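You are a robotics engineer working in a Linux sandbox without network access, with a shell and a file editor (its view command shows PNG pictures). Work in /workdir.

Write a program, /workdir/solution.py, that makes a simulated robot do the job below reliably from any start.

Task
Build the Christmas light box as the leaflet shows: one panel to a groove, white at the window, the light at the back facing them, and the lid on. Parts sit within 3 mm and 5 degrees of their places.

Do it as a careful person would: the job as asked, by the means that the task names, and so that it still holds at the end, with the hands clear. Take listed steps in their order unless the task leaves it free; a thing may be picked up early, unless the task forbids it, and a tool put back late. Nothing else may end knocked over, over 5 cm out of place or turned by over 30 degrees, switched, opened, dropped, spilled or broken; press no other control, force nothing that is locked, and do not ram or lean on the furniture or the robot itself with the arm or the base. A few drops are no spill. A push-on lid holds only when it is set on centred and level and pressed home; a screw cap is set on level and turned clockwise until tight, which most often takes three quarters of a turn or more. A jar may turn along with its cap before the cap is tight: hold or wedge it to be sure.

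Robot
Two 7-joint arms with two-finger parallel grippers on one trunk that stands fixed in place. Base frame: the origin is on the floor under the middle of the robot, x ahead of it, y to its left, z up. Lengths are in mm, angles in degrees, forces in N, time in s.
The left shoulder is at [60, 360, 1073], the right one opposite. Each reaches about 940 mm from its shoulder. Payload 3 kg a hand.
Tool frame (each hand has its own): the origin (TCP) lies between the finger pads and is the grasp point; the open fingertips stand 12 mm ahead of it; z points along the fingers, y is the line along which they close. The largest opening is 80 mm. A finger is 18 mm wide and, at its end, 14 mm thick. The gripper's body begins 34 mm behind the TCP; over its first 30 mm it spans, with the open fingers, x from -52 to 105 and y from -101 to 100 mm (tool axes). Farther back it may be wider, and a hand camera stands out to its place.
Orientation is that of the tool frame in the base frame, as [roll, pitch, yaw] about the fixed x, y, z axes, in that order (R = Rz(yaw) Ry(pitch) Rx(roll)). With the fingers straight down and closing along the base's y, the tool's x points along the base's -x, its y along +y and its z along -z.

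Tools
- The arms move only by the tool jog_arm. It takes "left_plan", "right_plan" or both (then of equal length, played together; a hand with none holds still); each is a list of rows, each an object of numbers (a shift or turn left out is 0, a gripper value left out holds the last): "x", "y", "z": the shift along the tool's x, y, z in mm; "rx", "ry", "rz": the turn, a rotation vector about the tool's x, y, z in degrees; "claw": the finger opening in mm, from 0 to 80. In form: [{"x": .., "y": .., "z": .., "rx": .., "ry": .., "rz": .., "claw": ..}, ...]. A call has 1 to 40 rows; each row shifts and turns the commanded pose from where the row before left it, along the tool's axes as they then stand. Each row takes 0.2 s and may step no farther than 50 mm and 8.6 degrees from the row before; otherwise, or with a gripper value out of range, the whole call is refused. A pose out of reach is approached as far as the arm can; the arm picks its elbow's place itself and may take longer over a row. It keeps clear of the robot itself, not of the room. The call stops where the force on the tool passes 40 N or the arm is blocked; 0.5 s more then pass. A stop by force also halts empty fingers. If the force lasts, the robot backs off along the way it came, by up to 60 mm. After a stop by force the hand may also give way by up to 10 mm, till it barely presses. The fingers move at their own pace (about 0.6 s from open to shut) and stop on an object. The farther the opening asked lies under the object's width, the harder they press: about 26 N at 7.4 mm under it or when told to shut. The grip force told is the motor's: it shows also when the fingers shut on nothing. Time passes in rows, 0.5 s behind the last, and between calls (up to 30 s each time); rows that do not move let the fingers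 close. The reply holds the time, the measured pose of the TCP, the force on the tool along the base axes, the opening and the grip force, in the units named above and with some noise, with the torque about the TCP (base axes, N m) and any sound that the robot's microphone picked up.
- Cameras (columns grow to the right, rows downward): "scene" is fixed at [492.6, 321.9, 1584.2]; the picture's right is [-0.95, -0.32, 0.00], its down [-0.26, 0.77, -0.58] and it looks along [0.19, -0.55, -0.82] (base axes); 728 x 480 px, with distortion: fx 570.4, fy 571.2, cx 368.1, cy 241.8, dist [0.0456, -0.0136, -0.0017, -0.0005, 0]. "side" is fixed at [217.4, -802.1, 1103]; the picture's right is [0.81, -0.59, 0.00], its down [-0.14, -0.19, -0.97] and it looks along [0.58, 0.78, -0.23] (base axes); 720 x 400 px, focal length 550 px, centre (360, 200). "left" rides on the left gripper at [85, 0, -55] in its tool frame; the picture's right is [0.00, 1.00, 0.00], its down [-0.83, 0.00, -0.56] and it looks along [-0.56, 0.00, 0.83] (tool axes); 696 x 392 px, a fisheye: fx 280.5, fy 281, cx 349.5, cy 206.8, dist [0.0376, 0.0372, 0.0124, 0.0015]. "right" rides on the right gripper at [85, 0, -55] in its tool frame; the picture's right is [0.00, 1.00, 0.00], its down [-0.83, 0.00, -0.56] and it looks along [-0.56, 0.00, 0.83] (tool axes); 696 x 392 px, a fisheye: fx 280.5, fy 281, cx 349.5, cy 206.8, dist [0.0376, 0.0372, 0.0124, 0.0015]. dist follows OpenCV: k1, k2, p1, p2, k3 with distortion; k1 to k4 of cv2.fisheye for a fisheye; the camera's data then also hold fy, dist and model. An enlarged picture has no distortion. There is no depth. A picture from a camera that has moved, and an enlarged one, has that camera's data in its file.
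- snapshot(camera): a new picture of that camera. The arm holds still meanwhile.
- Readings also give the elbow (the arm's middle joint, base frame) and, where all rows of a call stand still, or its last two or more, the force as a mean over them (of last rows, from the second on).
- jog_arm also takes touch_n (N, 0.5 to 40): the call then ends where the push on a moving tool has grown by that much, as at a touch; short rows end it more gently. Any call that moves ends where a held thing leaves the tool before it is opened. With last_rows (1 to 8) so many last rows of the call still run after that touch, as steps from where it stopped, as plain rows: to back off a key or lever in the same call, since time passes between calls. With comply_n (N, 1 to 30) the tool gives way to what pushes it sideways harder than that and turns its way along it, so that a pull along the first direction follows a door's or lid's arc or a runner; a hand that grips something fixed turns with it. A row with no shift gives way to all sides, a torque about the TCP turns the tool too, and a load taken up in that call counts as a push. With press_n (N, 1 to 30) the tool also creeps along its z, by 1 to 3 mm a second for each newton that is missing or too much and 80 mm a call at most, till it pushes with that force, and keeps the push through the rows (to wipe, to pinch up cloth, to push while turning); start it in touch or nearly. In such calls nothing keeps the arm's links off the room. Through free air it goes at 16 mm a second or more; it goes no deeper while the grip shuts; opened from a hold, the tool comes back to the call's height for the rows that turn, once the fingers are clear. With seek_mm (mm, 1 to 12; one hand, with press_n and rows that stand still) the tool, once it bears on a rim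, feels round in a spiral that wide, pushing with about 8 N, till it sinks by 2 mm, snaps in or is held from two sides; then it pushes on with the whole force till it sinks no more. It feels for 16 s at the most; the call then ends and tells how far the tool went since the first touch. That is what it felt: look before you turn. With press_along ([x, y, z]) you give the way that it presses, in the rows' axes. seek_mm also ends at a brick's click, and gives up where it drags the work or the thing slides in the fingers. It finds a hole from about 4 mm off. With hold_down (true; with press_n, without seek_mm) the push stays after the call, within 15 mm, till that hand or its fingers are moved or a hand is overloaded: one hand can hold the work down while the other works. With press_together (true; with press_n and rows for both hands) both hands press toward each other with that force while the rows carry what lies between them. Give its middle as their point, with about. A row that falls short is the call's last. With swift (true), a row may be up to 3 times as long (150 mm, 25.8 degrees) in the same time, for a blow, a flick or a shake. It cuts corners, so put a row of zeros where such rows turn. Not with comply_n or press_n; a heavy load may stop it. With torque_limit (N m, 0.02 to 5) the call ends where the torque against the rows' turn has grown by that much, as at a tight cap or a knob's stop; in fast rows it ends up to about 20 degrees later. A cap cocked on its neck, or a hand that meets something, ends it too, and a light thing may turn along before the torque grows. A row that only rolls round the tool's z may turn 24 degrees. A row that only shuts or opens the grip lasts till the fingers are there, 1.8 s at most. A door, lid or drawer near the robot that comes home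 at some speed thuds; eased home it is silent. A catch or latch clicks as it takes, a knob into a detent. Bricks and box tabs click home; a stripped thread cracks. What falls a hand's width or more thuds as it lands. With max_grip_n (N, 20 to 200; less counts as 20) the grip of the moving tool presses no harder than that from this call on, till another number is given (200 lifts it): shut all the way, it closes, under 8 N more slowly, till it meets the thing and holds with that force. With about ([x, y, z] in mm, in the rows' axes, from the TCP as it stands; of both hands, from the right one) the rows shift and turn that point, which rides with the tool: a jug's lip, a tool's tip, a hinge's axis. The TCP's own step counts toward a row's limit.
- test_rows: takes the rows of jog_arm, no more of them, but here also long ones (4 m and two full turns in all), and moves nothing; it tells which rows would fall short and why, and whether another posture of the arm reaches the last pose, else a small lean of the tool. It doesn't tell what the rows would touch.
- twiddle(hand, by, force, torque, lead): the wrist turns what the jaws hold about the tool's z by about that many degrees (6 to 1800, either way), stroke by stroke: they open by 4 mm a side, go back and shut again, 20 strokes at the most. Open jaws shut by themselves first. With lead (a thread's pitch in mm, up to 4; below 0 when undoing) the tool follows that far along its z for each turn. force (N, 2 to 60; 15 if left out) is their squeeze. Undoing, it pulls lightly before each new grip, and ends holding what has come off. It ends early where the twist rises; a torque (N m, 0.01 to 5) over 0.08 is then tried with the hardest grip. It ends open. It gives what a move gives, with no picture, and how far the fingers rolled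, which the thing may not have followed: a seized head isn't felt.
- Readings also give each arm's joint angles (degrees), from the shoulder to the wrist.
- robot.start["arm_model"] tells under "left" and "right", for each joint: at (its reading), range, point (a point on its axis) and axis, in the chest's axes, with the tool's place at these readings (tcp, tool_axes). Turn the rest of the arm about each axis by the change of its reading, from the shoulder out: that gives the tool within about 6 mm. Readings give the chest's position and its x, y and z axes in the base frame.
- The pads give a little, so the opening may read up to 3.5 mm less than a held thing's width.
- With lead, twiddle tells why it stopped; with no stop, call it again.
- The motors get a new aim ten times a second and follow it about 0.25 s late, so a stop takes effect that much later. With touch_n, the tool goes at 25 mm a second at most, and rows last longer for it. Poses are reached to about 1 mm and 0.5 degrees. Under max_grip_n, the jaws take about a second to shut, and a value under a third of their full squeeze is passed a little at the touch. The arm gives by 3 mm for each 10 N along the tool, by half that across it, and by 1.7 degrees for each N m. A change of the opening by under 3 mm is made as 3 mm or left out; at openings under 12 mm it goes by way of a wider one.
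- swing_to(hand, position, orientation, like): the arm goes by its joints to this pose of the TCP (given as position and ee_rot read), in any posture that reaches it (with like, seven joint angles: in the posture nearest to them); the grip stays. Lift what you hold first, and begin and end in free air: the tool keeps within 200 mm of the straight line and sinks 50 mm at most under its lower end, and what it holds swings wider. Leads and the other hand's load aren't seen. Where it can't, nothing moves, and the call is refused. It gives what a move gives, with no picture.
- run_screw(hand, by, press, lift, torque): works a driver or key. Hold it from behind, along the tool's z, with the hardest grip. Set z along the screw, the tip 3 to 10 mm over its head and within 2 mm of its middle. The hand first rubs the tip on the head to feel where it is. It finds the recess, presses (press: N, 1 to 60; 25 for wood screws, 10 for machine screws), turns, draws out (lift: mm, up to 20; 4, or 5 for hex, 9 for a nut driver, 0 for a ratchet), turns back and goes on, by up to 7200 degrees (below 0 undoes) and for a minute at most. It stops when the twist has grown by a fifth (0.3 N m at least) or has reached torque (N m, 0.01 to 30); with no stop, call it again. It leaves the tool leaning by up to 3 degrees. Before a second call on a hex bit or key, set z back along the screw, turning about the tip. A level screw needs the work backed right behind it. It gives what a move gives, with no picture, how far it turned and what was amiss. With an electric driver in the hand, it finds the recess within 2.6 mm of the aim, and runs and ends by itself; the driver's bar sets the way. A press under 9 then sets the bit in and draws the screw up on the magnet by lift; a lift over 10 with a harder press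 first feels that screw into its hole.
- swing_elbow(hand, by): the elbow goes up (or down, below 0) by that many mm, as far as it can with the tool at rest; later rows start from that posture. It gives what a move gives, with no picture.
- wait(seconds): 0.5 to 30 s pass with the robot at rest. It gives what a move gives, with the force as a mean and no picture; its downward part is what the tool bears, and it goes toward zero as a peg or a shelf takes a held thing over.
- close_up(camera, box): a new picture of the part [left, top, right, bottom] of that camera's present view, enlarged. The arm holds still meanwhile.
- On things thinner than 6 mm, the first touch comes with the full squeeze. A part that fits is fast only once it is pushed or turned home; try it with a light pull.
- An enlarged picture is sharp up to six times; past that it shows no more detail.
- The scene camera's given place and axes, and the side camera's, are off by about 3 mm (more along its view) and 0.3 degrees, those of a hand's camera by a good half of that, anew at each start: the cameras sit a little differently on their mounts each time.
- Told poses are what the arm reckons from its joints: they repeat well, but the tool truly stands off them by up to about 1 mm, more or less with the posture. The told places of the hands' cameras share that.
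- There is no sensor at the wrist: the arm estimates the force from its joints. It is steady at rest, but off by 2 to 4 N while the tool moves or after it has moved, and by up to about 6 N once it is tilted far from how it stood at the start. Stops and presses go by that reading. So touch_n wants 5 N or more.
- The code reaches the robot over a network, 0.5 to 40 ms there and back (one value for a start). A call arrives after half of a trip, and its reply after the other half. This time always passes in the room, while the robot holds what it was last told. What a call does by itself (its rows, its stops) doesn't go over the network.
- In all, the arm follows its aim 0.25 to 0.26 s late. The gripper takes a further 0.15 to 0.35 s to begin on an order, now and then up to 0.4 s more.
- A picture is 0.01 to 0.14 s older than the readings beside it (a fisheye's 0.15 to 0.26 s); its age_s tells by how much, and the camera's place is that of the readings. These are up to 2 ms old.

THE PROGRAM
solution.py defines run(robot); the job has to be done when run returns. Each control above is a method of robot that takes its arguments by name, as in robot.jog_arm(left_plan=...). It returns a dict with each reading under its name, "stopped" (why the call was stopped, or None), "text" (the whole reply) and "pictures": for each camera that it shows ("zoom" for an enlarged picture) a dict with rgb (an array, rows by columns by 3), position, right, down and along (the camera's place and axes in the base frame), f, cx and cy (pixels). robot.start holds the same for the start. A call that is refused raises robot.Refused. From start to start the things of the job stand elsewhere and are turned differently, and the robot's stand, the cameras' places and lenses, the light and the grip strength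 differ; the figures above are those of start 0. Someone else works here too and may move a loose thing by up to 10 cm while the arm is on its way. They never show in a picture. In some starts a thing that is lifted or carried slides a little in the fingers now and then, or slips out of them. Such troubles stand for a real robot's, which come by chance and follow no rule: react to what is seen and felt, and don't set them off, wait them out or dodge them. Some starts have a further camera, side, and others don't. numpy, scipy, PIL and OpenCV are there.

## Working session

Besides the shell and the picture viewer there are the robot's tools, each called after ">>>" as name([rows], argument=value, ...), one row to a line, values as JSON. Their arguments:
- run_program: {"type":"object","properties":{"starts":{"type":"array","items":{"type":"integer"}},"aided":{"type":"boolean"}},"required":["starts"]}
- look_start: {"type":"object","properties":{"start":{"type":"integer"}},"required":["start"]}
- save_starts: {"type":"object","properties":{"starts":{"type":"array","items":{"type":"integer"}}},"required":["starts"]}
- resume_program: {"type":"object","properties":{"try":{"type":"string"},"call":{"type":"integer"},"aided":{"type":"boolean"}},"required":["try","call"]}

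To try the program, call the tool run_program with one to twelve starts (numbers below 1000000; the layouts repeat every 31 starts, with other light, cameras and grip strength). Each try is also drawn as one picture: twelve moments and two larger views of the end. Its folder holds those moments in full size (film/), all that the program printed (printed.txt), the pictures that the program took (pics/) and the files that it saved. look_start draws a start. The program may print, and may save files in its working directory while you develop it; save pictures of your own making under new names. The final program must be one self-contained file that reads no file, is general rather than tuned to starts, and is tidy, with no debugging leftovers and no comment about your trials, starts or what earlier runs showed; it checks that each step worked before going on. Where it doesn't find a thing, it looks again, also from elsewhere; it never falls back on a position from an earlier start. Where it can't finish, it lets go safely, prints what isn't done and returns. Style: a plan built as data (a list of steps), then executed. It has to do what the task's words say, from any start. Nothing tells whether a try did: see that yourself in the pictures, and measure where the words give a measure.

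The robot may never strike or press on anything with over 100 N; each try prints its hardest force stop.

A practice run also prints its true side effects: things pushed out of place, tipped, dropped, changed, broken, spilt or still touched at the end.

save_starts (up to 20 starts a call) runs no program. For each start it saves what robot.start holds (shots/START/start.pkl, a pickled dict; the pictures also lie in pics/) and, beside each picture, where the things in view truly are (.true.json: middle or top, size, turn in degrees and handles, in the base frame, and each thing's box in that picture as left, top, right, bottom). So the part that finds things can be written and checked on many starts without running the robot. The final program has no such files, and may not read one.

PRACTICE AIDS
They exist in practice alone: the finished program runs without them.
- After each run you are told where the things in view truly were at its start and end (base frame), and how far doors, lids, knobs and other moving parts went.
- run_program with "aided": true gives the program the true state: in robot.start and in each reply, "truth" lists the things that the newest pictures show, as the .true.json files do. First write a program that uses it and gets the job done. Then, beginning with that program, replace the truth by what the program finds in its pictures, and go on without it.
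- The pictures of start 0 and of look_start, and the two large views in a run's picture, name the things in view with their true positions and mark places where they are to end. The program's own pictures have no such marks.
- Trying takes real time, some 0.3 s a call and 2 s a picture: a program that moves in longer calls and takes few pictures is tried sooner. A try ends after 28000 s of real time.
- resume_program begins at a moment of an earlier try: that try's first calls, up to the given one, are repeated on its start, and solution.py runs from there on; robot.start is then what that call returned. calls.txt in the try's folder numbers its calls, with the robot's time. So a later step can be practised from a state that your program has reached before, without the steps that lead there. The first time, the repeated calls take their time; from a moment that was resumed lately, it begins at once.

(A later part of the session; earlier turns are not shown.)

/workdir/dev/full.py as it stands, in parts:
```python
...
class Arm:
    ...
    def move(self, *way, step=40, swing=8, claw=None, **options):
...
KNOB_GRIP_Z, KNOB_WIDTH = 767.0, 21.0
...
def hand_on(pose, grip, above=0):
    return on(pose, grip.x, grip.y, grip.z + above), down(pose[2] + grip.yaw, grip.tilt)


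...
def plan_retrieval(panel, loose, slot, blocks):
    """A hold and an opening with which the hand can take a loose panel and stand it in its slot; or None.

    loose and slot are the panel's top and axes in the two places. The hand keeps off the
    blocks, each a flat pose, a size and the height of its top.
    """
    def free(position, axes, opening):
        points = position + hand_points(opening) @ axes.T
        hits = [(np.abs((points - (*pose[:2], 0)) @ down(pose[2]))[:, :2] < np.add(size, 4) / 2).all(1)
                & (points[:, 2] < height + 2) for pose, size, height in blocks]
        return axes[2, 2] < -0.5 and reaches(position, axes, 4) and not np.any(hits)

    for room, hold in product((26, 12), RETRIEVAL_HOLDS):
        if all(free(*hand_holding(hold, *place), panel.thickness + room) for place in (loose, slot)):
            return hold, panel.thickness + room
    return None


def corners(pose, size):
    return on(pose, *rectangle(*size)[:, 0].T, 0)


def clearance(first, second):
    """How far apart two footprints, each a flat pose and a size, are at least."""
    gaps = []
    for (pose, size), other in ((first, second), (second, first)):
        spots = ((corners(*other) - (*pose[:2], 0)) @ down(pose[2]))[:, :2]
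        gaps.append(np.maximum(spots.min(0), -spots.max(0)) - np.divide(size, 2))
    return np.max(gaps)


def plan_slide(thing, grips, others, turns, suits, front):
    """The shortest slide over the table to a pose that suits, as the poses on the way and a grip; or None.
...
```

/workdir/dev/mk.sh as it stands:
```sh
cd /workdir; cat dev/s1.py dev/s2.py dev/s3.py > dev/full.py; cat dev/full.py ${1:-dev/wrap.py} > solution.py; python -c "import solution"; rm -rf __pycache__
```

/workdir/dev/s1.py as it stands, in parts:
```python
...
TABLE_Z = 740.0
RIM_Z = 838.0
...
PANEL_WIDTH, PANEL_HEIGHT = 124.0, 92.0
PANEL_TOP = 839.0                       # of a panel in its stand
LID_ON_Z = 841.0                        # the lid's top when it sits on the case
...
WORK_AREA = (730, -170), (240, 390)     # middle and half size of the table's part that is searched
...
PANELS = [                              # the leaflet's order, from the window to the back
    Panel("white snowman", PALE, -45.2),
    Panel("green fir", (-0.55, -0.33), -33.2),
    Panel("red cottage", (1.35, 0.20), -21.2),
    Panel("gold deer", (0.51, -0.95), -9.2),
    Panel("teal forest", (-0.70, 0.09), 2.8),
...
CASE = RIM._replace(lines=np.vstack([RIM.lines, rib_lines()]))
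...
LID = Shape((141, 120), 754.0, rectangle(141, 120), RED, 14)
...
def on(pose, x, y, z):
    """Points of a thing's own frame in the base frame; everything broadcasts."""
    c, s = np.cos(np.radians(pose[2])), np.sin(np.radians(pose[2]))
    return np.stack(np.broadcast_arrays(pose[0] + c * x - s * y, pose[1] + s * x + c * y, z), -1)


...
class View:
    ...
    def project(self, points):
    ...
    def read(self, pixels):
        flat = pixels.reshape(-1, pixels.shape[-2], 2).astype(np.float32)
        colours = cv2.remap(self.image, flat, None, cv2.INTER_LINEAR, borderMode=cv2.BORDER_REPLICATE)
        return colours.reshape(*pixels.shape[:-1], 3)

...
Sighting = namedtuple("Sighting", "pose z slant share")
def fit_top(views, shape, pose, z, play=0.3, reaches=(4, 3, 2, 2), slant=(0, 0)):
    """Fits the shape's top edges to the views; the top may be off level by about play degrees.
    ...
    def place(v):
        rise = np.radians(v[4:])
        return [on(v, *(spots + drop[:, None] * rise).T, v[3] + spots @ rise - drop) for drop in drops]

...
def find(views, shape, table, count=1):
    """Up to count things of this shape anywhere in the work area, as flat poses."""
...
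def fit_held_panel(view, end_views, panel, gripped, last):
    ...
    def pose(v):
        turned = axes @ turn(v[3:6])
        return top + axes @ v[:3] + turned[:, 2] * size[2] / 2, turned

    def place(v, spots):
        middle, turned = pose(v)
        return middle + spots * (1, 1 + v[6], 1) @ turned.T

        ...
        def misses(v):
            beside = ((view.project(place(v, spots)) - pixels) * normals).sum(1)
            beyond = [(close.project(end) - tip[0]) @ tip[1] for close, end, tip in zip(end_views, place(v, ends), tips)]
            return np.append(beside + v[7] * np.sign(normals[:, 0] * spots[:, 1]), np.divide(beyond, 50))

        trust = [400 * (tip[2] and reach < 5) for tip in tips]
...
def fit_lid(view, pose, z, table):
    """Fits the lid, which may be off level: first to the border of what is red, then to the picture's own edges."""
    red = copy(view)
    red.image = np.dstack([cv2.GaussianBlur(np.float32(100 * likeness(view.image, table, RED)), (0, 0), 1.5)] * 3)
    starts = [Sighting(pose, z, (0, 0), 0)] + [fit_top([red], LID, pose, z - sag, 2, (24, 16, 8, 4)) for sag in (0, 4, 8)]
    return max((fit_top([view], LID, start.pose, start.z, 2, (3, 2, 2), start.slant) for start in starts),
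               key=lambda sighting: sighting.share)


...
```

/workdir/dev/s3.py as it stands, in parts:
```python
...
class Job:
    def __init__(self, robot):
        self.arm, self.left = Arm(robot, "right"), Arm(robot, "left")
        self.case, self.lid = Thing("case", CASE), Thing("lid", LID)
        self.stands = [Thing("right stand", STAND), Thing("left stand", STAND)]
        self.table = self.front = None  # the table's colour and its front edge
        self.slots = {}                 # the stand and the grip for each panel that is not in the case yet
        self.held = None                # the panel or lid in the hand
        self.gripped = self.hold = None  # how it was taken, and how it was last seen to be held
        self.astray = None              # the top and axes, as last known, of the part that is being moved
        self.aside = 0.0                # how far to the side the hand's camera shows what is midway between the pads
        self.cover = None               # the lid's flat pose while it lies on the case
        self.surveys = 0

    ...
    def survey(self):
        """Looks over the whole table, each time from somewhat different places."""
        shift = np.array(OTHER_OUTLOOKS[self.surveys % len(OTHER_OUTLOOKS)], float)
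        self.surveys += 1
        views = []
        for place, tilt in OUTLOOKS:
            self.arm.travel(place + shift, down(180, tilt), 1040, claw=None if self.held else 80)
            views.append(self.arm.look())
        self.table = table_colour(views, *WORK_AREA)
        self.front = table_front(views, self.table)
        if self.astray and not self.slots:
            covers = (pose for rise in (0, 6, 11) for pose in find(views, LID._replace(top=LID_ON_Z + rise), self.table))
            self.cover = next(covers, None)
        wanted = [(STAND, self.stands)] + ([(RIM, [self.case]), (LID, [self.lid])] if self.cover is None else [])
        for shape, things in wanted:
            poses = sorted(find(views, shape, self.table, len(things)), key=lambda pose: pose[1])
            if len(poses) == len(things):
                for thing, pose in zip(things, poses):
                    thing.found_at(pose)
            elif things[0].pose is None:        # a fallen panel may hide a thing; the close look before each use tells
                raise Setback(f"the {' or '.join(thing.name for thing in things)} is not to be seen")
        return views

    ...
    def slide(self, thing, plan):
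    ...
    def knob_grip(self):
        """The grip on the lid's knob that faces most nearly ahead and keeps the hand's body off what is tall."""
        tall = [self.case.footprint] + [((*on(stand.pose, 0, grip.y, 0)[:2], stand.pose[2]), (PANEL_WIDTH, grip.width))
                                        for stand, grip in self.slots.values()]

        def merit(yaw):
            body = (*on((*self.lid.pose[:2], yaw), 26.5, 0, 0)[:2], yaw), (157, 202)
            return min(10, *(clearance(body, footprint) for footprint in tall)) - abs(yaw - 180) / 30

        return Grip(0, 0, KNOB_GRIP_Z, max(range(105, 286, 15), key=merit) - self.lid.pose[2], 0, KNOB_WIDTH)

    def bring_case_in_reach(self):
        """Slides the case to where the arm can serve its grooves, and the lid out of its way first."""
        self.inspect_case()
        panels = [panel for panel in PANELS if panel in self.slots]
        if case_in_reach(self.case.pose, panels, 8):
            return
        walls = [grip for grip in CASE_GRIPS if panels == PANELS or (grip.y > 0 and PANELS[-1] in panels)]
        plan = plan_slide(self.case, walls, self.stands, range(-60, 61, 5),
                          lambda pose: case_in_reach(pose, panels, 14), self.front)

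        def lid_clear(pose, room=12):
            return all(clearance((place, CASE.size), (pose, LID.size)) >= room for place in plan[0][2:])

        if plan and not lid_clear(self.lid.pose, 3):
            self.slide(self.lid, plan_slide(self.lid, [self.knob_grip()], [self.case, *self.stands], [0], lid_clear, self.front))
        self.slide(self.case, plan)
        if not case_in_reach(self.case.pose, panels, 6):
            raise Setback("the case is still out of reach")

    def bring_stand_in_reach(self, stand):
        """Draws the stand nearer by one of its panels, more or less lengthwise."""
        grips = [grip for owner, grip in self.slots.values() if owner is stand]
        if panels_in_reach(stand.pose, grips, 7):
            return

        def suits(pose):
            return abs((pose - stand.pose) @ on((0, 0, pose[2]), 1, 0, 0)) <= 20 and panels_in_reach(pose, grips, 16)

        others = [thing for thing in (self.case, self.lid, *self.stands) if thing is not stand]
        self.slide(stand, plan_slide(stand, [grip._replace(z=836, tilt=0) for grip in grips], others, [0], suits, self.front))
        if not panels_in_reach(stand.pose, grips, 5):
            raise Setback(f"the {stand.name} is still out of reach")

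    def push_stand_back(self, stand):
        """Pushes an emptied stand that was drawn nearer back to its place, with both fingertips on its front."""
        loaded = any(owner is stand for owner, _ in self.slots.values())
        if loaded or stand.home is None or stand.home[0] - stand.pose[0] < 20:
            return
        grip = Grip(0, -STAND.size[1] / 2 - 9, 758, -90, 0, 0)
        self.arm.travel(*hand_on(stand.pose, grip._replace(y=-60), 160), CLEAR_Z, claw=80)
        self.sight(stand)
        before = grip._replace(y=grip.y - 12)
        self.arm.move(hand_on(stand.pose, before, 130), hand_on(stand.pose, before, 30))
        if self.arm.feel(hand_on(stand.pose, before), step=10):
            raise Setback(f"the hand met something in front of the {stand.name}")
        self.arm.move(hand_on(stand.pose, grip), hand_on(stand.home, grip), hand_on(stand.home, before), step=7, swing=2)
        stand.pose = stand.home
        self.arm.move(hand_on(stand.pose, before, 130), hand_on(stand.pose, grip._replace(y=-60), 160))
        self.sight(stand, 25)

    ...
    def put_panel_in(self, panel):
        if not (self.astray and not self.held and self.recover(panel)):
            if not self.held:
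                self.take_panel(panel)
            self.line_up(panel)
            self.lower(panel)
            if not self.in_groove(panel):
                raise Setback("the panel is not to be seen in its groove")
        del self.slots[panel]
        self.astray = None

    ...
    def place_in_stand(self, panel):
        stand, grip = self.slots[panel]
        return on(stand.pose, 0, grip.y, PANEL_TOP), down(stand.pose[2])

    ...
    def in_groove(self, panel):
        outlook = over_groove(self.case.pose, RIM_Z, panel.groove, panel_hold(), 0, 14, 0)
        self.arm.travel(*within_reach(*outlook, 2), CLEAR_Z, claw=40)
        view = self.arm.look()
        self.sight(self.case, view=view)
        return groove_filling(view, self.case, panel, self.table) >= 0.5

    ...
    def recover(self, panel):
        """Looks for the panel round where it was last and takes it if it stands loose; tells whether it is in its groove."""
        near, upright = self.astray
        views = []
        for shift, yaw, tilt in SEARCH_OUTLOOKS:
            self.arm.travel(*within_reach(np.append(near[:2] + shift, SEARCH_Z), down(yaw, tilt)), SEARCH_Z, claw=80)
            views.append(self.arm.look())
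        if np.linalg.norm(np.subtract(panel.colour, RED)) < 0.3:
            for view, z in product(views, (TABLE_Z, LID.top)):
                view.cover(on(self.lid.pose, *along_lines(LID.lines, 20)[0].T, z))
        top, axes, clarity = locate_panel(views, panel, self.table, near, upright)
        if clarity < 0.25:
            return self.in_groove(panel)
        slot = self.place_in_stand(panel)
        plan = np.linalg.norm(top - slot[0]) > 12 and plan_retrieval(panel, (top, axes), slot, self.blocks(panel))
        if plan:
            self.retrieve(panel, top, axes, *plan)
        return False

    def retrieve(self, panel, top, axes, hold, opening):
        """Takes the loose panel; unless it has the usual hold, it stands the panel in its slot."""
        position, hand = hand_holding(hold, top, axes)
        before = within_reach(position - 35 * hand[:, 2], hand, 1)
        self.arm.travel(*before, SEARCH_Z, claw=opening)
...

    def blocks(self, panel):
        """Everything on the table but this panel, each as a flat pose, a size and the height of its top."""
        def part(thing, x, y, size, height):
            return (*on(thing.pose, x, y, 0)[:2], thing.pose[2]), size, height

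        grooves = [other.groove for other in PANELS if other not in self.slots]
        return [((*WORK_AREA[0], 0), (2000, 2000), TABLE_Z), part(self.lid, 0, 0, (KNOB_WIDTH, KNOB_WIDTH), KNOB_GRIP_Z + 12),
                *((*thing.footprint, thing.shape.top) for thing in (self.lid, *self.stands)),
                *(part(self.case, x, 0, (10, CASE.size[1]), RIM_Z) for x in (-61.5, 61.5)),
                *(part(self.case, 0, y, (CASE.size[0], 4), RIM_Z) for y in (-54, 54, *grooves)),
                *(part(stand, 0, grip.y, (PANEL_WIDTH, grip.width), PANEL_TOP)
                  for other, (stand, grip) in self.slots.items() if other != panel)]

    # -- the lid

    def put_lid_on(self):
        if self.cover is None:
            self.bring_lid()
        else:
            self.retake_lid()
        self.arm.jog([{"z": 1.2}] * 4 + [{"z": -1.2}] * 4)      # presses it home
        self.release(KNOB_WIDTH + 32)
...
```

```bash
cd /workdir/dev; python - <<'E'
def rep(s,a,b):
    assert a in s,a
    return s.replace(a,b)
s=open('s3.py').read()
s=rep(s,'''        if not (self.astray and not self.held and self.recover(panel)):
''','''        seated = self.recover(panel) if self.astray and not self.held else False
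        if not seated:
''')
s=rep(s,'''        """Looks for the panel round where it was last and takes it if it stands loose; tells whether it is in its groove."""
''','''        """Looks round where the panel was last and takes it if it is loose; tells whether it is in its groove."""
''')
s=rep(s,'''        if clarity < 0.25:
            return self.in_groove(panel)
        slot = self.place_in_stand(panel)
        plan = np.linalg.norm(top - slot[0]) > 12 and plan_retrieval(panel, (top, axes), slot, self.blocks(panel))
        if plan:
            self.retrieve(panel, top, axes, *plan)
        return False
''','''        slot = self.place_in_stand(panel)
        if clarity > 0.25 and np.linalg.norm(top - slot[0]) > 12:
            plan = plan_retrieval(panel, (top, axes), slot, self.blocks(panel))
            if plan:
                self.retrieve(panel, top, axes, *plan)
            sticks_out = top[2] > RIM_Z + 12 and np.linalg.norm((top - self.case.pose)[:2]) < 100
            if self.held or sticks_out:
                return False
        return self.in_groove(panel)
''')
s=rep(s,'''            covers = (pose for rise in (0, 6, 11) for pose in find(views, LID._replace(top=LID_ON_Z + rise), self.table))
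            self.cover = next(covers, None)
''','''            raised = [LID._replace(top=LID_ON_Z + rise) for rise in (0, 6, 11)]
            self.cover = next((pose for shape in raised for pose in find(views, shape, self.table)), None)
''')
s=rep(s,'''            self.slide(self.lid, plan_slide(self.lid, [self.knob_grip()], [self.case, *self.stands], [0], lid_clear, self.front))
''','''            others = [self.case, *self.stands]
            self.slide(self.lid, plan_slide(self.lid, [self.knob_grip()], others, [0], lid_clear, self.front))
''')
s=rep(s,'''        self.slide(stand, plan_slide(stand, [grip._replace(z=836, tilt=0) for grip in grips], others, [0], suits, self.front))
''','''        handles = [grip._replace(z=836, tilt=0) for grip in grips]
        self.slide(stand, plan_slide(stand, handles, others, [0], suits, self.front))
''')
s=rep(s,'''        self.arm.move(hand_on(stand.pose, grip), hand_on(stand.home, grip), hand_on(stand.home, before), step=7, swing=2)
''','''        push = hand_on(stand.pose, grip), hand_on(stand.home, grip), hand_on(stand.home, before)
        self.arm.move(*push, step=7, swing=2)
''')
s=rep(s,'''        return [((*WORK_AREA[0], 0), (2000, 2000), TABLE_Z), part(self.lid, 0, 0, (KNOB_WIDTH, KNOB_WIDTH), KNOB_GRIP_Z + 12),
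''','''        return [((*WORK_AREA[0], 0), (2000, 2000), TABLE_Z),
                part(self.lid, 0, 0, (KNOB_WIDTH, KNOB_WIDTH), KNOB_GRIP_Z + 12),
''')
s=rep(s,'''        self.gripped = self.hold = None  # how it was taken, and how it was last seen to be held
''','''        self.gripped = None             # how it was taken
        self.hold = None                # and how it was last seen to be held
''')
s=rep(s,'''        tall = [self.case.footprint] + [((*on(stand.pose, 0, grip.y, 0)[:2], stand.pose[2]), (PANEL_WIDTH, grip.width))
                                        for stand, grip in self.slots.values()]
''','''        tall = [self.case.footprint, *(part(stand.pose, 0, grip.y, PANEL_WIDTH, grip.width)
                                       for stand, grip in self.slots.values())]
''')
s=rep(s,'''            body = (*on((*self.lid.pose[:2], yaw), 26.5, 0, 0)[:2], yaw), (157, 202)
''','''            body = part((*self.lid.pose[:2], yaw), 26.5, 0, 157, 202)
''')
a=s.index('    def blocks(self, panel):'); b=s.index('    # -- the lid')
s=s[:a]+'''    def blocks(self, panel):
        """Everything on the table but this panel, each as a footprint and the height of its top."""
        grooves = [other.groove for other in PANELS if other not in self.slots]
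        return [(part((*WORK_AREA[0], 0), 0, 0, 2000, 2000), TABLE_Z),
                (part(self.lid.pose, 0, 0, KNOB_WIDTH, KNOB_WIDTH), KNOB_GRIP_Z + 12),
                *((thing.footprint, thing.shape.top) for thing in (self.lid, *self.stands)),
                *((part(self.case.pose, x, 0, 10, CASE.size[1]), RIM_Z) for x in (-61.5, 61.5)),
                *((part(self.case.pose, 0, y, CASE.size[0], 4), RIM_Z) for y in (-54, 54, *grooves)),
                *((part(stand.pose, 0, grip.y, PANEL_WIDTH, grip.width), PANEL_TOP)
                  for other, (stand, grip) in self.slots.items() if other != panel)]

'''+s[b:]
open('s3.py','w').write(s)
s=open('s2.py').read()
s=rep(s,'''def corners(pose, size):''','''def part(pose, x, y, *size):
    """The footprint, a flat pose and a size, of a rectangle at this place in a thing's own frame."""
    return (*on(pose, x, y, 0)[:2], pose[2]), size


def corners(pose, size):''')
s=rep(s,'for pose, size, height in blocks]','for (pose, size), height in blocks]')
s=rep(s,'''blocks, each a flat pose, a size and the height of its top.''','''blocks, each a footprint and the height of its top.''')
s=rep(s,'''"""How far apart two footprints, each a flat pose and a size, are at least."""''','''"""How far apart two footprints are at least."""''')
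open('s2.py','w').write(s)
s=open('s1.py').read()
s=rep(s,'''    starts = [Sighting(pose, z, (0, 0), 0)] + [fit_top([red], LID, pose, z - sag, 2, (24, 16, 8, 4)) for sag in (0, 4, 8)]
''','''    starts = [Sighting(pose, z, (0, 0), 0)]
    starts += [fit_top([red], LID, pose, z - sag, 2, (24, 16, 8, 4)) for sag in (0, 4, 8)]
''')
s=rep(s,'''            beyond = [(close.project(end) - tip[0]) @ tip[1] for close, end, tip in zip(end_views, place(v, ends), tips)]
''','''            beyond = [(close.project(end) - tip[0]) @ tip[1]
                      for close, end, tip in zip(end_views, place(v, ends), tips)]
''')
open('s1.py','w').write(s)
E
sh mk.sh; awk 'length($0)>120 {print FILENAME": "FNR": "length($0)}' full.py; wc -l full.py
```

```text
1266 full.py
```

>>> run_program(starts=[126,128,129,133,134,136,138,141,142,145,156,157], aided=true)

```text
start 126: the program ran to its end; ended at 376 s after 313 calls; force stops 0; side effects: none; picture: runs/019_start126/film.png
truly, at the start (base frame, mm): light box case middle [808.0, -201.0, 789.0], turned -148.0 degrees; white snowman panel middle [639.0, 29.0, 793.0], turned -96.0 degrees; green fir panel middle [784.0, -376.0, 793.0], turned -88.0 degrees; red cottage panel middle [653.0, -380.0, 793.0], turned -88.0 degrees; gold deer panel middle [771.0, 16.0, 793.0], turned -96.0 degrees; teal forest panel middle [705.0, 23.0, 793.0], turned -96.0 degrees; purple mountain panel middle [719.0, -378.0, 793.0], turned -88.0 degrees; blue sky panel middle [836.0, 10.0, 793.0], turned -96.0 degrees; light panel middle [853.0, -374.0, 793.0], turned -88.0 degrees; red light box lid middle [634.0, -207.0, 757.0], turned -94.0 degrees; slotted stand middle [740.0, 19.0, 750.0], turned -96.0 degrees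; model lamp post middle [675.0, 180.0, 775.0], turned -90.0 degrees; tiny present middle [610.0, 180.0, 754.0], turned -90.0 degrees; gold tree middle [745.0, 180.0, 777.0], turned -90.0 degrees; snowman figure middle [680.0, 255.0, 770.0], turned -90.0 degrees; battery tea light middle [610.0, 250.0, 760.0], turned -90.0 degrees
truly, at the end (base frame, mm): light box case middle [807.0, -202.0, 789.0], turned -147.0 degrees; white snowman panel middle [783.0, -164.0, 791.0], turned -148.0 degrees; green fir panel middle [790.0, -174.0, 791.0], turned -147.0 degrees; red cottage panel middle [796.0, -184.0, 791.0], turned -147.0 degrees; gold deer panel middle [803.0, -194.0, 791.0], turned -147.0 degrees; teal forest panel middle [809.0, -204.0, 791.0], turned -147.0 degrees; purple mountain panel middle [816.0, -214.0, 791.0], turned -147.0 degrees; blue sky panel middle [822.0, -224.0, 791.0], turned -147.0 degrees; light panel middle [831.0, -238.0, 791.0], turned -148.0 degrees; red light box lid middle [806.0, -202.0, 844.0], turned -147.0 degrees; slotted stand middle [747.0, -376.0, 750.0], turned -88.0 degrees; low wall middle [707.0, 625.0, 774.0], turned -90.0 degrees
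Setback while trying to put the green fir panel in: the panel turned in the fingers.
Setback while trying to put the teal forest panel in: stopped in row 4 (right hand): the held thing left the tool; the commanded pose is now the measured one.
The light box is built.

start 128: the program ran to its end; ended at 388 s after 319 calls; force stops 0; side effects: none; picture: runs/019_start128/film.png
truly, at the start (base frame, mm): light box case middle [796.0, -161.0, 789.0], turned -94.0 degrees; white snowman panel middle [626.0, 2.0, 793.0], turned -71.0 degrees; green fir panel middle [802.0, -328.0, 793.0], turned -92.0 degrees; red cottage panel middle [670.0, -323.0, 793.0], turned -92.0 degrees; gold deer panel middle [750.0, 46.0, 793.0], turned -71.0 degrees; teal forest panel middle [688.0, 24.0, 793.0], turned -71.0 degrees; purple mountain panel middle [736.0, -325.0, 793.0], turned -92.0 degrees; blue sky panel middle [812.0, 67.0, 793.0], turned -71.0 degrees; light panel middle [870.0, -330.0, 793.0], turned -92.0 degrees; red light box lid middle [640.0, -165.0, 757.0], turned -90.0 degrees; slotted stand middle [771.0, -327.0, 750.0], turned -92.0 degrees
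truly, at the end (base frame, mm): light box case middle [794.0, -161.0, 789.0], turned -94.0 degrees; white snowman panel middle [749.0, -158.0, 791.0], turned -94.0 degrees; green fir panel middle [761.0, -160.0, 791.0], turned -94.0 degrees; red cottage panel middle [773.0, -160.0, 791.0], turned -94.0 degrees; gold deer panel middle [785.0, -161.0, 791.0], turned -94.0 degrees; teal forest panel middle [797.0, -161.0, 791.0], turned -94.0 degrees; purple mountain panel middle [809.0, -162.0, 791.0], turned -94.0 degrees; blue sky panel middle [821.0, -163.0, 791.0], turned -94.0 degrees; light panel middle [837.0, -164.0, 791.0], turned -94.0 degrees; red light box lid middle [794.0, -161.0, 844.0], turned -94.0 degrees; slotted stand middle [772.0, -326.0, 750.0], turned -92.0 degrees
Setback while trying to put the light panel in: stopped in row 6 (right hand): the held thing left the tool; the commanded pose is now the measured one.
Setback while trying to put the lid on: stopped in row 8 (right hand): the held thing left the tool; the commanded pose is now the measured one.
The light box is built.

start 129: the program ran to its end; ended at 332 s after 254 calls; force stops 0; side effects: none; picture: runs/019_start129/film.png
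truly, at the start (base frame, mm): light box case middle [799.0, -141.0, 789.0], turned 85.0 degrees; white snowman panel middle [648.0, 50.0, 793.0], turned -87.0 degrees; green fir panel middle [711.0, -306.0, 793.0], turned -86.0 degrees; red cottage panel middle [579.0, -315.0, 793.0], turned -86.0 degrees; gold deer panel middle [780.0, 56.0, 793.0], turned -87.0 degrees; teal forest panel middle [714.0, 53.0, 793.0], turned -87.0 degrees; purple mountain panel middle [645.0, -310.0, 793.0], turned -86.0 degrees; blue sky panel middle [846.0, 59.0, 793.0], turned -87.0 degrees; light panel middle [779.0, -301.0, 793.0], turned -86.0 degrees; red light box lid middle [633.0, -123.0, 757.0], turned -90.0 degrees; slotted stand middle [680.0, -308.0, 750.0], turned -86.0 degrees; battery tea light middle [610.0, 350.0, 760.0], turned -90.0 degrees; low wall middle [707.0, 725.0, 774.0], turned -90.0 degrees
truly, at the end (base frame, mm): light box case middle [763.0, -148.0, 789.0], turned 95.0 degrees; white snowman panel middle [808.0, -144.0, 791.0], turned 95.0 degrees; green fir panel middle [796.0, -146.0, 791.0], turned 95.0 degrees; red cottage panel middle [784.0, -147.0, 791.0], turned 95.0 degrees; gold deer panel middle [772.0, -148.0, 791.0], turned 96.0 degrees; teal forest panel middle [760.0, -149.0, 791.0], turned 95.0 degrees; purple mountain panel middle [748.0, -150.0, 791.0], turned 95.0 degrees; blue sky panel middle [736.0, -152.0, 791.0], turned 95.0 degrees; light panel middle [720.0, -153.0, 791.0], turned 95.0 degrees; red light box lid middle [763.0, -149.0, 844.0], turned -85.0 degrees; slotted stand middle [680.0, -308.0, 750.0], turned -86.0 degrees; battery tea light middle [610.0, 350.0, 760.0], turned -90.0 degrees; low wall middle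 [707.0, 725.0, 774.0], turned -90.0 degrees
The light box is built.

start 133: the program ran to its end; ended at 249 s after 231 calls; force stops 0; side effects: none; picture: runs/019_start133/film.png
truly, at the start (base frame, mm): light box case middle [795.0, -169.0, 789.0], turned -89.0 degrees; white snowman panel middle [575.0, 3.0, 793.0], turned -93.0 degrees; green fir panel middle [722.0, -371.0, 793.0], turned -103.0 degrees; red cottage panel middle [593.0, -340.0, 793.0], turned -103.0 degrees; gold deer panel middle [707.0, -4.0, 793.0], turned -93.0 degrees; teal forest panel middle [641.0, 0.0, 793.0], turned -93.0 degrees; purple mountain panel middle [658.0, -356.0, 793.0], turned -103.0 degrees; blue sky panel middle [772.0, -7.0, 793.0], turned -93.0 degrees; light panel middle [788.0, -387.0, 793.0], turned -103.0 degrees; red light box lid middle [634.0, -173.0, 757.0], turned -93.0 degrees; tiny present middle [610.0, 230.0, 754.0], turned -90.0 degrees; model lamp post middle [675.0, 230.0, 775.0], turned -90.0 degrees; slotted stand middle [676.0, -2.0, 750.0], turned -93.0 degrees; battery tea light middle [610.0, 300.0, 760.0], turned -90.0 degrees; gold tree middle [745.0, 230.0, 777.0], turned -90.0 degrees; snowman figure middle [680.0, 305.0, 770.0], turned -90.0 degrees
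truly, at the end (base frame, mm): light box case middle [794.0, -172.0, 789.0], turned -87.0 degrees; white snowman panel middle [749.0, -174.0, 791.0], turned -87.0 degrees; green fir panel middle [761.0, -174.0, 791.0], turned -87.0 degrees; red cottage panel middle [773.0, -173.0, 791.0], turned -87.0 degrees; gold deer panel middle [785.0, -172.0, 791.0], turned -87.0 degrees; teal forest panel middle [797.0, -172.0, 791.0], turned -87.0 degrees; purple mountain panel middle [809.0, -171.0, 791.0], turned -87.0 degrees; blue sky panel middle [821.0, -171.0, 791.0], turned -87.0 degrees; light panel middle [837.0, -170.0, 791.0], turned -87.0 degrees; red light box lid middle [794.0, -173.0, 844.0], turned -87.0 degrees; slotted stand middle [693.0, -364.0, 750.0], turned -103.0 degrees; low wall middle [707.0, 675.0, 774.0], turned -90.0 degrees
The light box is built.

start 134: the program ran to its end; ended at 268 s after 249 calls; force stops 0; side effects: none; picture: runs/019_start134/film.png
truly, at the start (base frame, mm): light box case middle [795.0, -157.0, 789.0], turned -84.0 degrees; white snowman panel middle [581.0, 23.0, 793.0], turned -90.0 degrees; green fir panel middle [709.0, -371.0, 793.0], turned -94.0 degrees; red cottage panel middle [577.0, -361.0, 793.0], turned -94.0 degrees; gold deer panel middle [713.0, 23.0, 793.0], turned -90.0 degrees; teal forest panel middle [647.0, 23.0, 793.0], turned -90.0 degrees; purple mountain panel middle [643.0, -366.0, 793.0], turned -94.0 degrees; blue sky panel middle [779.0, 23.0, 793.0], turned -90.0 degrees; light panel middle [777.0, -376.0, 793.0], turned -94.0 degrees; red light box lid middle [638.0, -179.0, 757.0], turned -97.0 degrees; slotted stand middle [683.0, 23.0, 750.0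], turned -90.0 degrees; slotted stand middle [678.0, -368.0, 750.0], turned -94.0 degrees; tiny present middle [610.0, 230.0, 754.0], turned -90.0 degrees; model lamp post middle [675.0, 230.0, 775.0], turned -90.0 degrees; gold tree middle [745.0, 230.0, 777.0], turned -90.0 degrees; battery tea light middle [610.0, 300.0, 760.0], turned -90.0 degrees
truly, at the end (base frame, mm): light box case middle [788.0, -159.0, 789.0], turned -88.0 degrees; white snowman panel middle [743.0, -161.0, 791.0], turned -88.0 degrees; green fir panel middle [755.0, -160.0, 791.0], turned -88.0 degrees; red cottage panel middle [767.0, -160.0, 791.0], turned -88.0 degrees; gold deer panel middle [779.0, -159.0, 791.0], turned -88.0 degrees; teal forest panel middle [791.0, -159.0, 791.0], turned -88.0 degrees; purple mountain panel middle [803.0, -158.0, 791.0], turned -88.0 degrees; blue sky panel middle [815.0, -158.0, 791.0], turned -88.0 degrees; light panel middle [831.0, -158.0, 791.0], turned -88.0 degrees; red light box lid middle [788.0, -160.0, 844.0], turned -88.0 degrees; slotted stand middle [678.0, -368.0, 750.0], turned -94.0 degrees; low wall middle [707.0, 675.0, 774.0], turned -90.0 degrees
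The light box is built.

start 136: the program ran to its end; ended at 339 s after 311 calls; force stops 0; side effects: none; picture: runs/019_start136/film.png
truly, at the start (base frame, mm): light box case middle [799.0, -182.0, 789.0], turned -115.0 degrees; white snowman panel middle [606.0, 12.0, 793.0], turned -89.0 degrees; green fir panel middle [784.0, -358.0, 793.0], turned -91.0 degrees; red cottage panel middle [652.0, -355.0, 793.0], turned -91.0 degrees; gold deer panel middle [738.0, 16.0, 793.0], turned -89.0 degrees; teal forest panel middle [672.0, 14.0, 793.0], turned -89.0 degrees; purple mountain panel middle [718.0, -357.0, 793.0], turned -91.0 degrees; blue sky panel middle [804.0, 17.0, 793.0], turned -89.0 degrees; light panel middle [852.0, -360.0, 793.0], turned -91.0 degrees; red light box lid middle [617.0, -183.0, 757.0], turned 11.0 degrees; model lamp post middle [675.0, 230.0, 775.0], turned -90.0 degrees; gold tree middle [745.0, 230.0, 777.0], turned -90.0 degrees; tiny present middle [610.0, 230.0, 754.0], turned -90.0 degrees; slotted stand middle [708.0, 15.0, 750.0], turned -89.0 degrees; snowman figure middle [680.0, 305.0, 770.0], turned -90.0 degrees; red roof middle [840.0, 215.0, 774.0], turned -90.0 degrees
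truly, at the end (base frame, mm): light box case middle [792.0, -185.0, 789.0], turned -113.0 degrees; white snowman panel middle [751.0, -167.0, 791.0], turned -114.0 degrees; green fir panel middle [762.0, -172.0, 791.0], turned -114.0 degrees; red cottage panel middle [773.0, -177.0, 791.0], turned -114.0 degrees; gold deer panel middle [784.0, -181.0, 791.0], turned -114.0 degrees; teal forest panel middle [795.0, -186.0, 791.0], turned -114.0 degrees; purple mountain panel middle [806.0, -191.0, 791.0], turned -114.0 degrees; blue sky panel middle [817.0, -196.0, 791.0], turned -114.0 degrees; light panel middle [832.0, -202.0, 791.0], turned -113.0 degrees; red light box lid middle [792.0, -186.0, 844.0], turned 67.0 degrees; slotted stand middle [753.0, -358.0, 750.0], turned -91.0 degrees; low wall middle [707.0, 675.0, 774.0], turned -90.0 degrees
Setback while trying to put the white snowman panel in: the panel turned in the fingers.
Setback while trying to put the white snowman panel in: the panel turned in the fingers.
The light box is built.

start 138: the program ran to its end; ended at 332 s after 256 calls; force stops 0; side effects: none; picture: runs/019_start138/film.png
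truly, at the start (base frame, mm): light box case middle [781.0, -190.0, 789.0], turned 78.0 degrees; white snowman panel middle [605.0, 34.0, 793.0], turned -95.0 degrees; green fir panel middle [766.0, -361.0, 793.0], turned -87.0 degrees; red cottage panel middle [634.0, -368.0, 793.0], turned -87.0 degrees; gold deer panel middle [737.0, 22.0, 793.0], turned -95.0 degrees; teal forest panel middle [671.0, 28.0, 793.0], turned -95.0 degrees; purple mountain panel middle [700.0, -365.0, 793.0], turned -87.0 degrees; blue sky panel middle [802.0, 16.0, 793.0], turned -95.0 degrees; light panel middle [834.0, -358.0, 793.0], turned -87.0 degrees; red light box lid middle [605.0, -182.0, 757.0], turned -95.0 degrees; slotted stand middle [707.0, 25.0, 750.0], turned -95.0 degrees; tiny present middle [610.0, 230.0, 754.0], turned -90.0 degrees; model lamp post middle [675.0, 230.0, 775.0], turned -90.0 degrees; slotted stand middle [735.0, -363.0, 750.0], turned -87.0 degrees; gold tree middle [745.0, 230.0, 777.0], turned -90.0 degrees; battery tea light middle [610.0, 300.0, 760.0], turned -90.0 degrees
truly, at the end (base frame, mm): light box case middle [776.0, -197.0, 789.0], turned 94.0 degrees; white snowman panel middle [821.0, -195.0, 791.0], turned 94.0 degrees; green fir panel middle [808.0, -195.0, 791.0], turned 94.0 degrees; red cottage panel middle [796.0, -196.0, 791.0], turned 94.0 degrees; gold deer panel middle [785.0, -197.0, 791.0], turned 94.0 degrees; teal forest panel middle [772.0, -198.0, 791.0], turned 94.0 degrees; purple mountain panel middle [761.0, -198.0, 791.0], turned 94.0 degrees; blue sky panel middle [748.0, -199.0, 791.0], turned 94.0 degrees; light panel middle [732.0, -200.0, 791.0], turned 94.0 degrees; red light box lid middle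 [775.0, -197.0, 844.0], turned -86.0 degrees; slotted stand middle [733.0, -363.0, 750.0], turned -87.0 degrees; low wall middle [707.0, 675.0, 774.0], turned -90.0 degrees
The light box is built.

start 141: the program ran to its end; ended at 266 s after 247 calls; force stops 0; side effects: none; picture: runs/019_start141/film.png
truly, at the start (base frame, mm): light box case middle [784.0, -163.0, 789.0], turned -92.0 degrees; white snowman panel middle [618.0, -7.0, 793.0], turned -85.0 degrees; green fir panel middle [756.0, -330.0, 793.0], turned -91.0 degrees; red cottage panel middle [624.0, -327.0, 793.0], turned -91.0 degrees; gold deer panel middle [750.0, 5.0, 793.0], turned -85.0 degrees; teal forest panel middle [684.0, -1.0, 793.0], turned -85.0 degrees; purple mountain panel middle [690.0, -328.0, 793.0], turned -91.0 degrees; blue sky panel middle [815.0, 11.0, 793.0], turned -85.0 degrees; light panel middle [824.0, -331.0, 793.0], turned -91.0 degrees; red light box lid middle [640.0, -165.0, 757.0], turned -90.0 degrees; model lamp post middle [675.0, 230.0, 775.0], turned -90.0 degrees; gold tree middle [745.0, 230.0, 777.0], turned -90.0 degrees; tiny present middle [610.0, 230.0, 754.0], turned -90.0 degrees; snowman figure middle [680.0, 305.0, 770.0], turned -90.0 degrees; red roof middle [840.0, 215.0, 774.0], turned -90.0 degrees; blue tree middle [750.0, 305.0, 770.0], turned -90.0 degrees
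truly, at the end (base frame, mm): light box case middle [782.0, -166.0, 789.0], turned -91.0 degrees; white snowman panel middle [737.0, -164.0, 791.0], turned -91.0 degrees; green fir panel middle [749.0, -164.0, 791.0], turned -91.0 degrees; red cottage panel middle [761.0, -165.0, 791.0], turned -91.0 degrees; gold deer panel middle [773.0, -165.0, 791.0], turned -91.0 degrees; teal forest panel middle [785.0, -165.0, 791.0], turned -91.0 degrees; purple mountain panel middle [797.0, -166.0, 791.0], turned -91.0 degrees; blue sky panel middle [809.0, -166.0, 791.0], turned -91.0 degrees; light panel middle [825.0, -166.0, 791.0], turned -91.0 degrees; red light box lid middle [781.0, -166.0, 844.0], turned -91.0 degrees; slotted stand middle [726.0, -329.0, 750.0], turned -91.0 degrees; low wall middle [707.0, 675.0, 774.0], turned -90.0 degrees
The light box is built.

start 142: the program ran to its end; ended at 315 s after 278 calls; force stops 0; side effects: none; picture: runs/019_start142/film.png
truly, at the start (base frame, mm): light box case middle [790.0, -141.0, 789.0], turned -105.0 degrees; white snowman panel middle [644.0, 42.0, 793.0], turned -90.0 degrees; green fir panel middle [710.0, -349.0, 793.0], turned -84.0 degrees; red cottage panel middle [579.0, -362.0, 793.0], turned -84.0 degrees; gold deer panel middle [776.0, 41.0, 793.0], turned -90.0 degrees; teal forest panel middle [710.0, 42.0, 793.0], turned -90.0 degrees; purple mountain panel middle [645.0, -356.0, 793.0], turned -84.0 degrees; blue sky panel middle [842.0, 41.0, 793.0], turned -90.0 degrees; light panel middle [779.0, -342.0, 793.0], turned -84.0 degrees; red light box lid middle [617.0, -150.0, 757.0], turned -85.0 degrees; slotted stand middle [680.0, -352.0, 750.0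], turned -84.0 degrees; low wall middle [707.0, 675.0, 774.0], turned -90.0 degrees; battery tea light middle [610.0, 300.0, 760.0], turned -90.0 degrees; low wall middle [753.0, 675.0, 774.0], turned -90.0 degrees; wall stand middle [730.0, 675.0, 749.0], turned -90.0 degrees; snowy base middle [755.0, 470.0, 749.0], turned -90.0 degrees
truly, at the end (base frame, mm): light box case middle [789.0, -146.0, 789.0], turned -105.0 degrees; white snowman panel middle [745.0, -134.0, 791.0], turned -105.0 degrees; green fir panel middle [757.0, -137.0, 791.0], turned -105.0 degrees; red cottage panel middle [769.0, -140.0, 791.0], turned -105.0 degrees; gold deer panel middle [780.0, -143.0, 791.0], turned -105.0 degrees; teal forest panel middle [791.0, -146.0, 791.0], turned -105.0 degrees; purple mountain panel middle [803.0, -149.0, 791.0], turned -105.0 degrees; blue sky panel middle [814.0, -152.0, 791.0], turned -105.0 degrees; light panel middle [831.0, -156.0, 791.0], turned -105.0 degrees; red light box lid middle [788.0, -146.0, 844.0], turned -105.0 degrees; slotted stand middle [680.0, -352.0, 750.0], turned -84.0 degrees; low wall middle [707.0, 675.0, 774.0], turned -90.0 degrees; battery tea light middle [610.0, 300.0, 760.0], turned -90.0 degrees; low wall middle [753.0, 675.0, 774.0], turned -90.0 degrees; wall stand middle [730.0, 675.0, 749.0], turned -90.0 degrees; snowy base middle [755.0, 470.0, 749.0], turned -90.0 degrees
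Setback while trying to put the gold deer panel in: stopped in row 6 (right hand): the held thing left the tool; the commanded pose is now the measured one.
The light box is built.

start 145: the program ran to its end; ended at 295 s after 257 calls; force stops 0; side effects: none; picture: runs/019_start145/film.png
truly, at the start (base frame, mm): light box case middle [790.0, -167.0, 789.0], turned -176.0 degrees; white snowman panel middle [652.0, 23.0, 793.0], turned -76.0 degrees; green fir panel middle [740.0, -361.0, 793.0], turned -79.0 degrees; red cottage panel middle [611.0, -386.0, 793.0], turned -79.0 degrees; gold deer panel middle [780.0, 55.0, 793.0], turned -76.0 degrees; teal forest panel middle [716.0, 39.0, 793.0], turned -76.0 degrees; purple mountain panel middle [676.0, -373.0, 793.0], turned -79.0 degrees; blue sky panel middle [844.0, 71.0, 793.0], turned -76.0 degrees; light panel middle [808.0, -348.0, 793.0], turned -79.0 degrees; red light box lid middle [641.0, -181.0, 757.0], turned -92.0 degrees; low wall middle [707.0, 675.0, 774.0], turned -90.0 degrees
truly, at the end (base frame, mm): light box case middle [788.0, -165.0, 789.0], turned -176.0 degrees; white snowman panel middle [550.0, 8.0, 793.0], turned -77.0 degrees; green fir panel middle [740.0, -361.0, 793.0], turned -79.0 degrees; red cottage panel middle [611.0, -386.0, 793.0], turned -79.0 degrees; gold deer panel middle [674.0, 37.0, 793.0], turned -77.0 degrees; teal forest panel middle [610.0, 22.0, 793.0], turned -77.0 degrees; purple mountain panel middle [676.0, -373.0, 793.0], turned -79.0 degrees; blue sky panel middle [738.0, 52.0, 793.0], turned -77.0 degrees; light panel middle [808.0, -348.0, 793.0], turned -79.0 degrees; red light box lid middle [641.0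, -181.0, 757.0], turned -92.0 degrees; slotted stand middle [710.0, -366.0, 750.0], turned -79.0 degrees; low wall middle [707.0, 675.0, 774.0], turned -90.0 degrees
Setback while trying to put the white snowman panel in: the looks at the panel over its groove do not agree.
Setback while trying to put the white snowman panel in: the panel turned in the fingers.
Setback while trying to put the white snowman panel in: the panel turned in the fingers.
Setback while trying to put the white snowman panel in: the panel turned in the fingers.
Setback while trying to put the white snowman panel in: the panel turned in the fingers.
Setback while trying to put the white snowman panel in: the panel turned in the fingers.
Not done: put the white snowman panel in; put the green fir panel in; put the red cottage panel in; put the gold deer panel in; put the teal forest panel in; put the purple mountain panel in; put the blue sky panel in; put the light panel in; put the lid on.

start 156: the program ran to its end; ended at 272 s after 245 calls; force stops 0; side effects: none; picture: runs/019_start156/film.png
truly, at the start (base frame, mm): light box case middle [783.0, -155.0, 789.0], turned -92.0 degrees; white snowman panel middle [626.0, 4.0, 793.0], turned -90.0 degrees; green fir panel middle [763.0, -362.0, 793.0], turned -100.0 degrees; red cottage panel middle [633.0, -340.0, 793.0], turned -100.0 degrees; gold deer panel middle [758.0, 4.0, 793.0], turned -90.0 degrees; teal forest panel middle [692.0, 4.0, 793.0], turned -90.0 degrees; purple mountain panel middle [698.0, -351.0, 793.0], turned -100.0 degrees; blue sky panel middle [823.0, 4.0, 793.0], turned -90.0 degrees; light panel middle [830.0, -373.0, 793.0], turned -100.0 degrees; red light box lid middle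 [635.0, -173.0, 757.0], turned -93.0 degrees; slotted stand middle [733.0, -357.0, 750.0], turned -100.0 degrees; low wall middle [707.0, 675.0, 774.0], turned -90.0 degrees; battery tea light middle [610.0, 300.0, 760.0], turned -90.0 degrees
truly, at the end (base frame, mm): light box case middle [782.0, -159.0, 789.0], turned -91.0 degrees; white snowman panel middle [737.0, -158.0, 791.0], turned -91.0 degrees; green fir panel middle [749.0, -158.0, 791.0], turned -91.0 degrees; red cottage panel middle [761.0, -159.0, 791.0], turned -91.0 degrees; gold deer panel middle [772.0, -159.0, 791.0], turned -91.0 degrees; teal forest panel middle [785.0, -159.0, 791.0], turned -91.0 degrees; purple mountain panel middle [796.0, -159.0, 791.0], turned -91.0 degrees; blue sky panel middle [809.0, -160.0, 791.0], turned -92.0 degrees; light panel middle [825.0, -160.0, 791.0], turned -91.0 degrees; red light box lid middle [782.0, -160.0, 844.0], turned -91.0 degrees; slotted stand middle [733.0, -357.0, 750.0], turned -100.0 degrees; low wall middle [707.0, 675.0, 774.0], turned -90.0 degrees; battery tea light middle [610.0, 300.0, 760.0], turned -90.0 degrees
The light box is built.

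start 157: the program ran to its end; ended at 305 s after 271 calls; force stops 0; side effects: none; picture: runs/019_start157/film.png
truly, at the start (base frame, mm): light box case middle [808.0, -202.0, 789.0], turned -149.0 degrees; white snowman panel middle [639.0, 29.0, 793.0], turned -96.0 degrees; green fir panel middle [784.0, -376.0, 793.0], turned -88.0 degrees; red cottage panel middle [652.0, -380.0, 793.0], turned -88.0 degrees; gold deer panel middle [771.0, 16.0, 793.0], turned -96.0 degrees; teal forest panel middle [705.0, 22.0, 793.0], turned -96.0 degrees; purple mountain panel middle [718.0, -378.0, 793.0], turned -88.0 degrees; blue sky panel middle [836.0, 9.0, 793.0], turned -96.0 degrees; light panel middle [853.0, -374.0, 793.0], turned -88.0 degrees; red light box lid middle [634.0, -208.0, 757.0], turned -94.0 degrees; low wall middle [707.0, 625.0, 774.0], turned -90.0 degrees; low wall middle [753.0, 625.0, 774.0], turned -90.0 degrees; wall stand middle [730.0, 625.0, 749.0], turned -90.0 degrees; battery tea light middle [610.0, 250.0, 760.0], turned -90.0 degrees; snowy base middle [755.0, 420.0, 749.0], turned -90.0 degrees; snowman figure middle [680.0, 255.0, 770.0], turned -90.0 degrees
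truly, at the end (base frame, mm): light box case middle [802.0, -201.0, 789.0], turned -148.0 degrees; white snowman panel middle [778.0, -163.0, 791.0], turned -148.0 degrees; green fir panel middle [784.0, -173.0, 791.0], turned -148.0 degrees; red cottage panel middle [791.0, -183.0, 791.0], turned -148.0 degrees; gold deer panel middle [797.0, -193.0, 791.0], turned -148.0 degrees; teal forest panel middle [804.0, -204.0, 791.0], turned -148.0 degrees; purple mountain panel middle [810.0, -214.0, 791.0], turned -148.0 degrees; blue sky panel middle [816.0, -224.0, 791.0], turned -148.0 degrees; light panel middle [825.0, -238.0, 791.0], turned -148.0 degrees; red light box lid middle [801.0, -201.0, 844.0], turned -148.0 degrees; low wall middle [707.0, 625.0, 774.0], turned -90.0 degrees; low wall middle [753.0, 625.0, 774.0], turned -90.0 degrees; wall stand middle [730.0, 625.0, 749.0], turned -90.0 degrees; slotted stand middle [754.0, -377.0, 750.0], turned -88.0 degrees; battery tea light middle [610.0, 250.0, 760.0], turned -90.0 degrees; snowy base middle [755.0, 420.0, 749.0], turned -90.0 degrees
Setback while trying to put the white snowman panel in: the panel turned in the fingers.
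The light box is built.
```

```bash
cd /workdir; ls; ls runs | tail -30; wc -l dev/*.py
```

```text
dev
pics
runs
shots
solution.py
start0
w
017_start102
017_start103
017_start104
017_start108
017_start93
017_start98
018_start124
018_start125
018_start127
018_start130
018_start131
018_start132
018_start135
018_start137
018_start139
018_start140
018_start143
018_start144
019_start126
019_start128
019_start129
019_start133
019_start134
019_start136
019_start138
019_start141
019_start142
019_start145
019_start156
019_start157
    31 dev/base.py
    28 dev/d2.py
    13 dev/data.py
    43 dev/drop.py
    18 dev/e1.py
    38 dev/e2.py
    33 dev/e3.py
   141 dev/e4.py
   101 dev/e5.py
    67 dev/e6_body.py
  1266 dev/full.py
    64 dev/head.py
    26 dev/inject.py
    16 dev/kin.py
     7 dev/l1.py
    14 dev/lay.py
    20 dev/loc.py
    11 dev/mont.py
     9 dev/ov.py
   525 dev/s1.py
   235 dev/s2.py
   506 dev/s3.py
  1094 dev/sol_backup.py
    20 dev/t1.py
    19 dev/t10.py
    21 dev/t11.py
    13 dev/t12.py
     9 dev/t13.py
    14 dev/t14.py
    34 dev/t15.py
     8 dev/t16.py
    16 dev/t17.py
    12 dev/t18.py
    23 dev/t19.py
    13 dev/t2.py
    24 dev/t20.py
    17 dev/t21.py
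    18 dev/t22.py
    11 dev/t23.py
    23 dev/t24.py
    17 dev/t25.py
    29 dev/t26.py
    11 dev/t27.py
    20 dev/t3.py
     9 dev/t4.py
    20 dev/t5.py
    15 dev/t6.py
    23 dev/t7.py
     8 dev/t8.py
    17 dev/t9.py
    29 dev/vis.py
    79 dev/wrap.py
  4878 total
```

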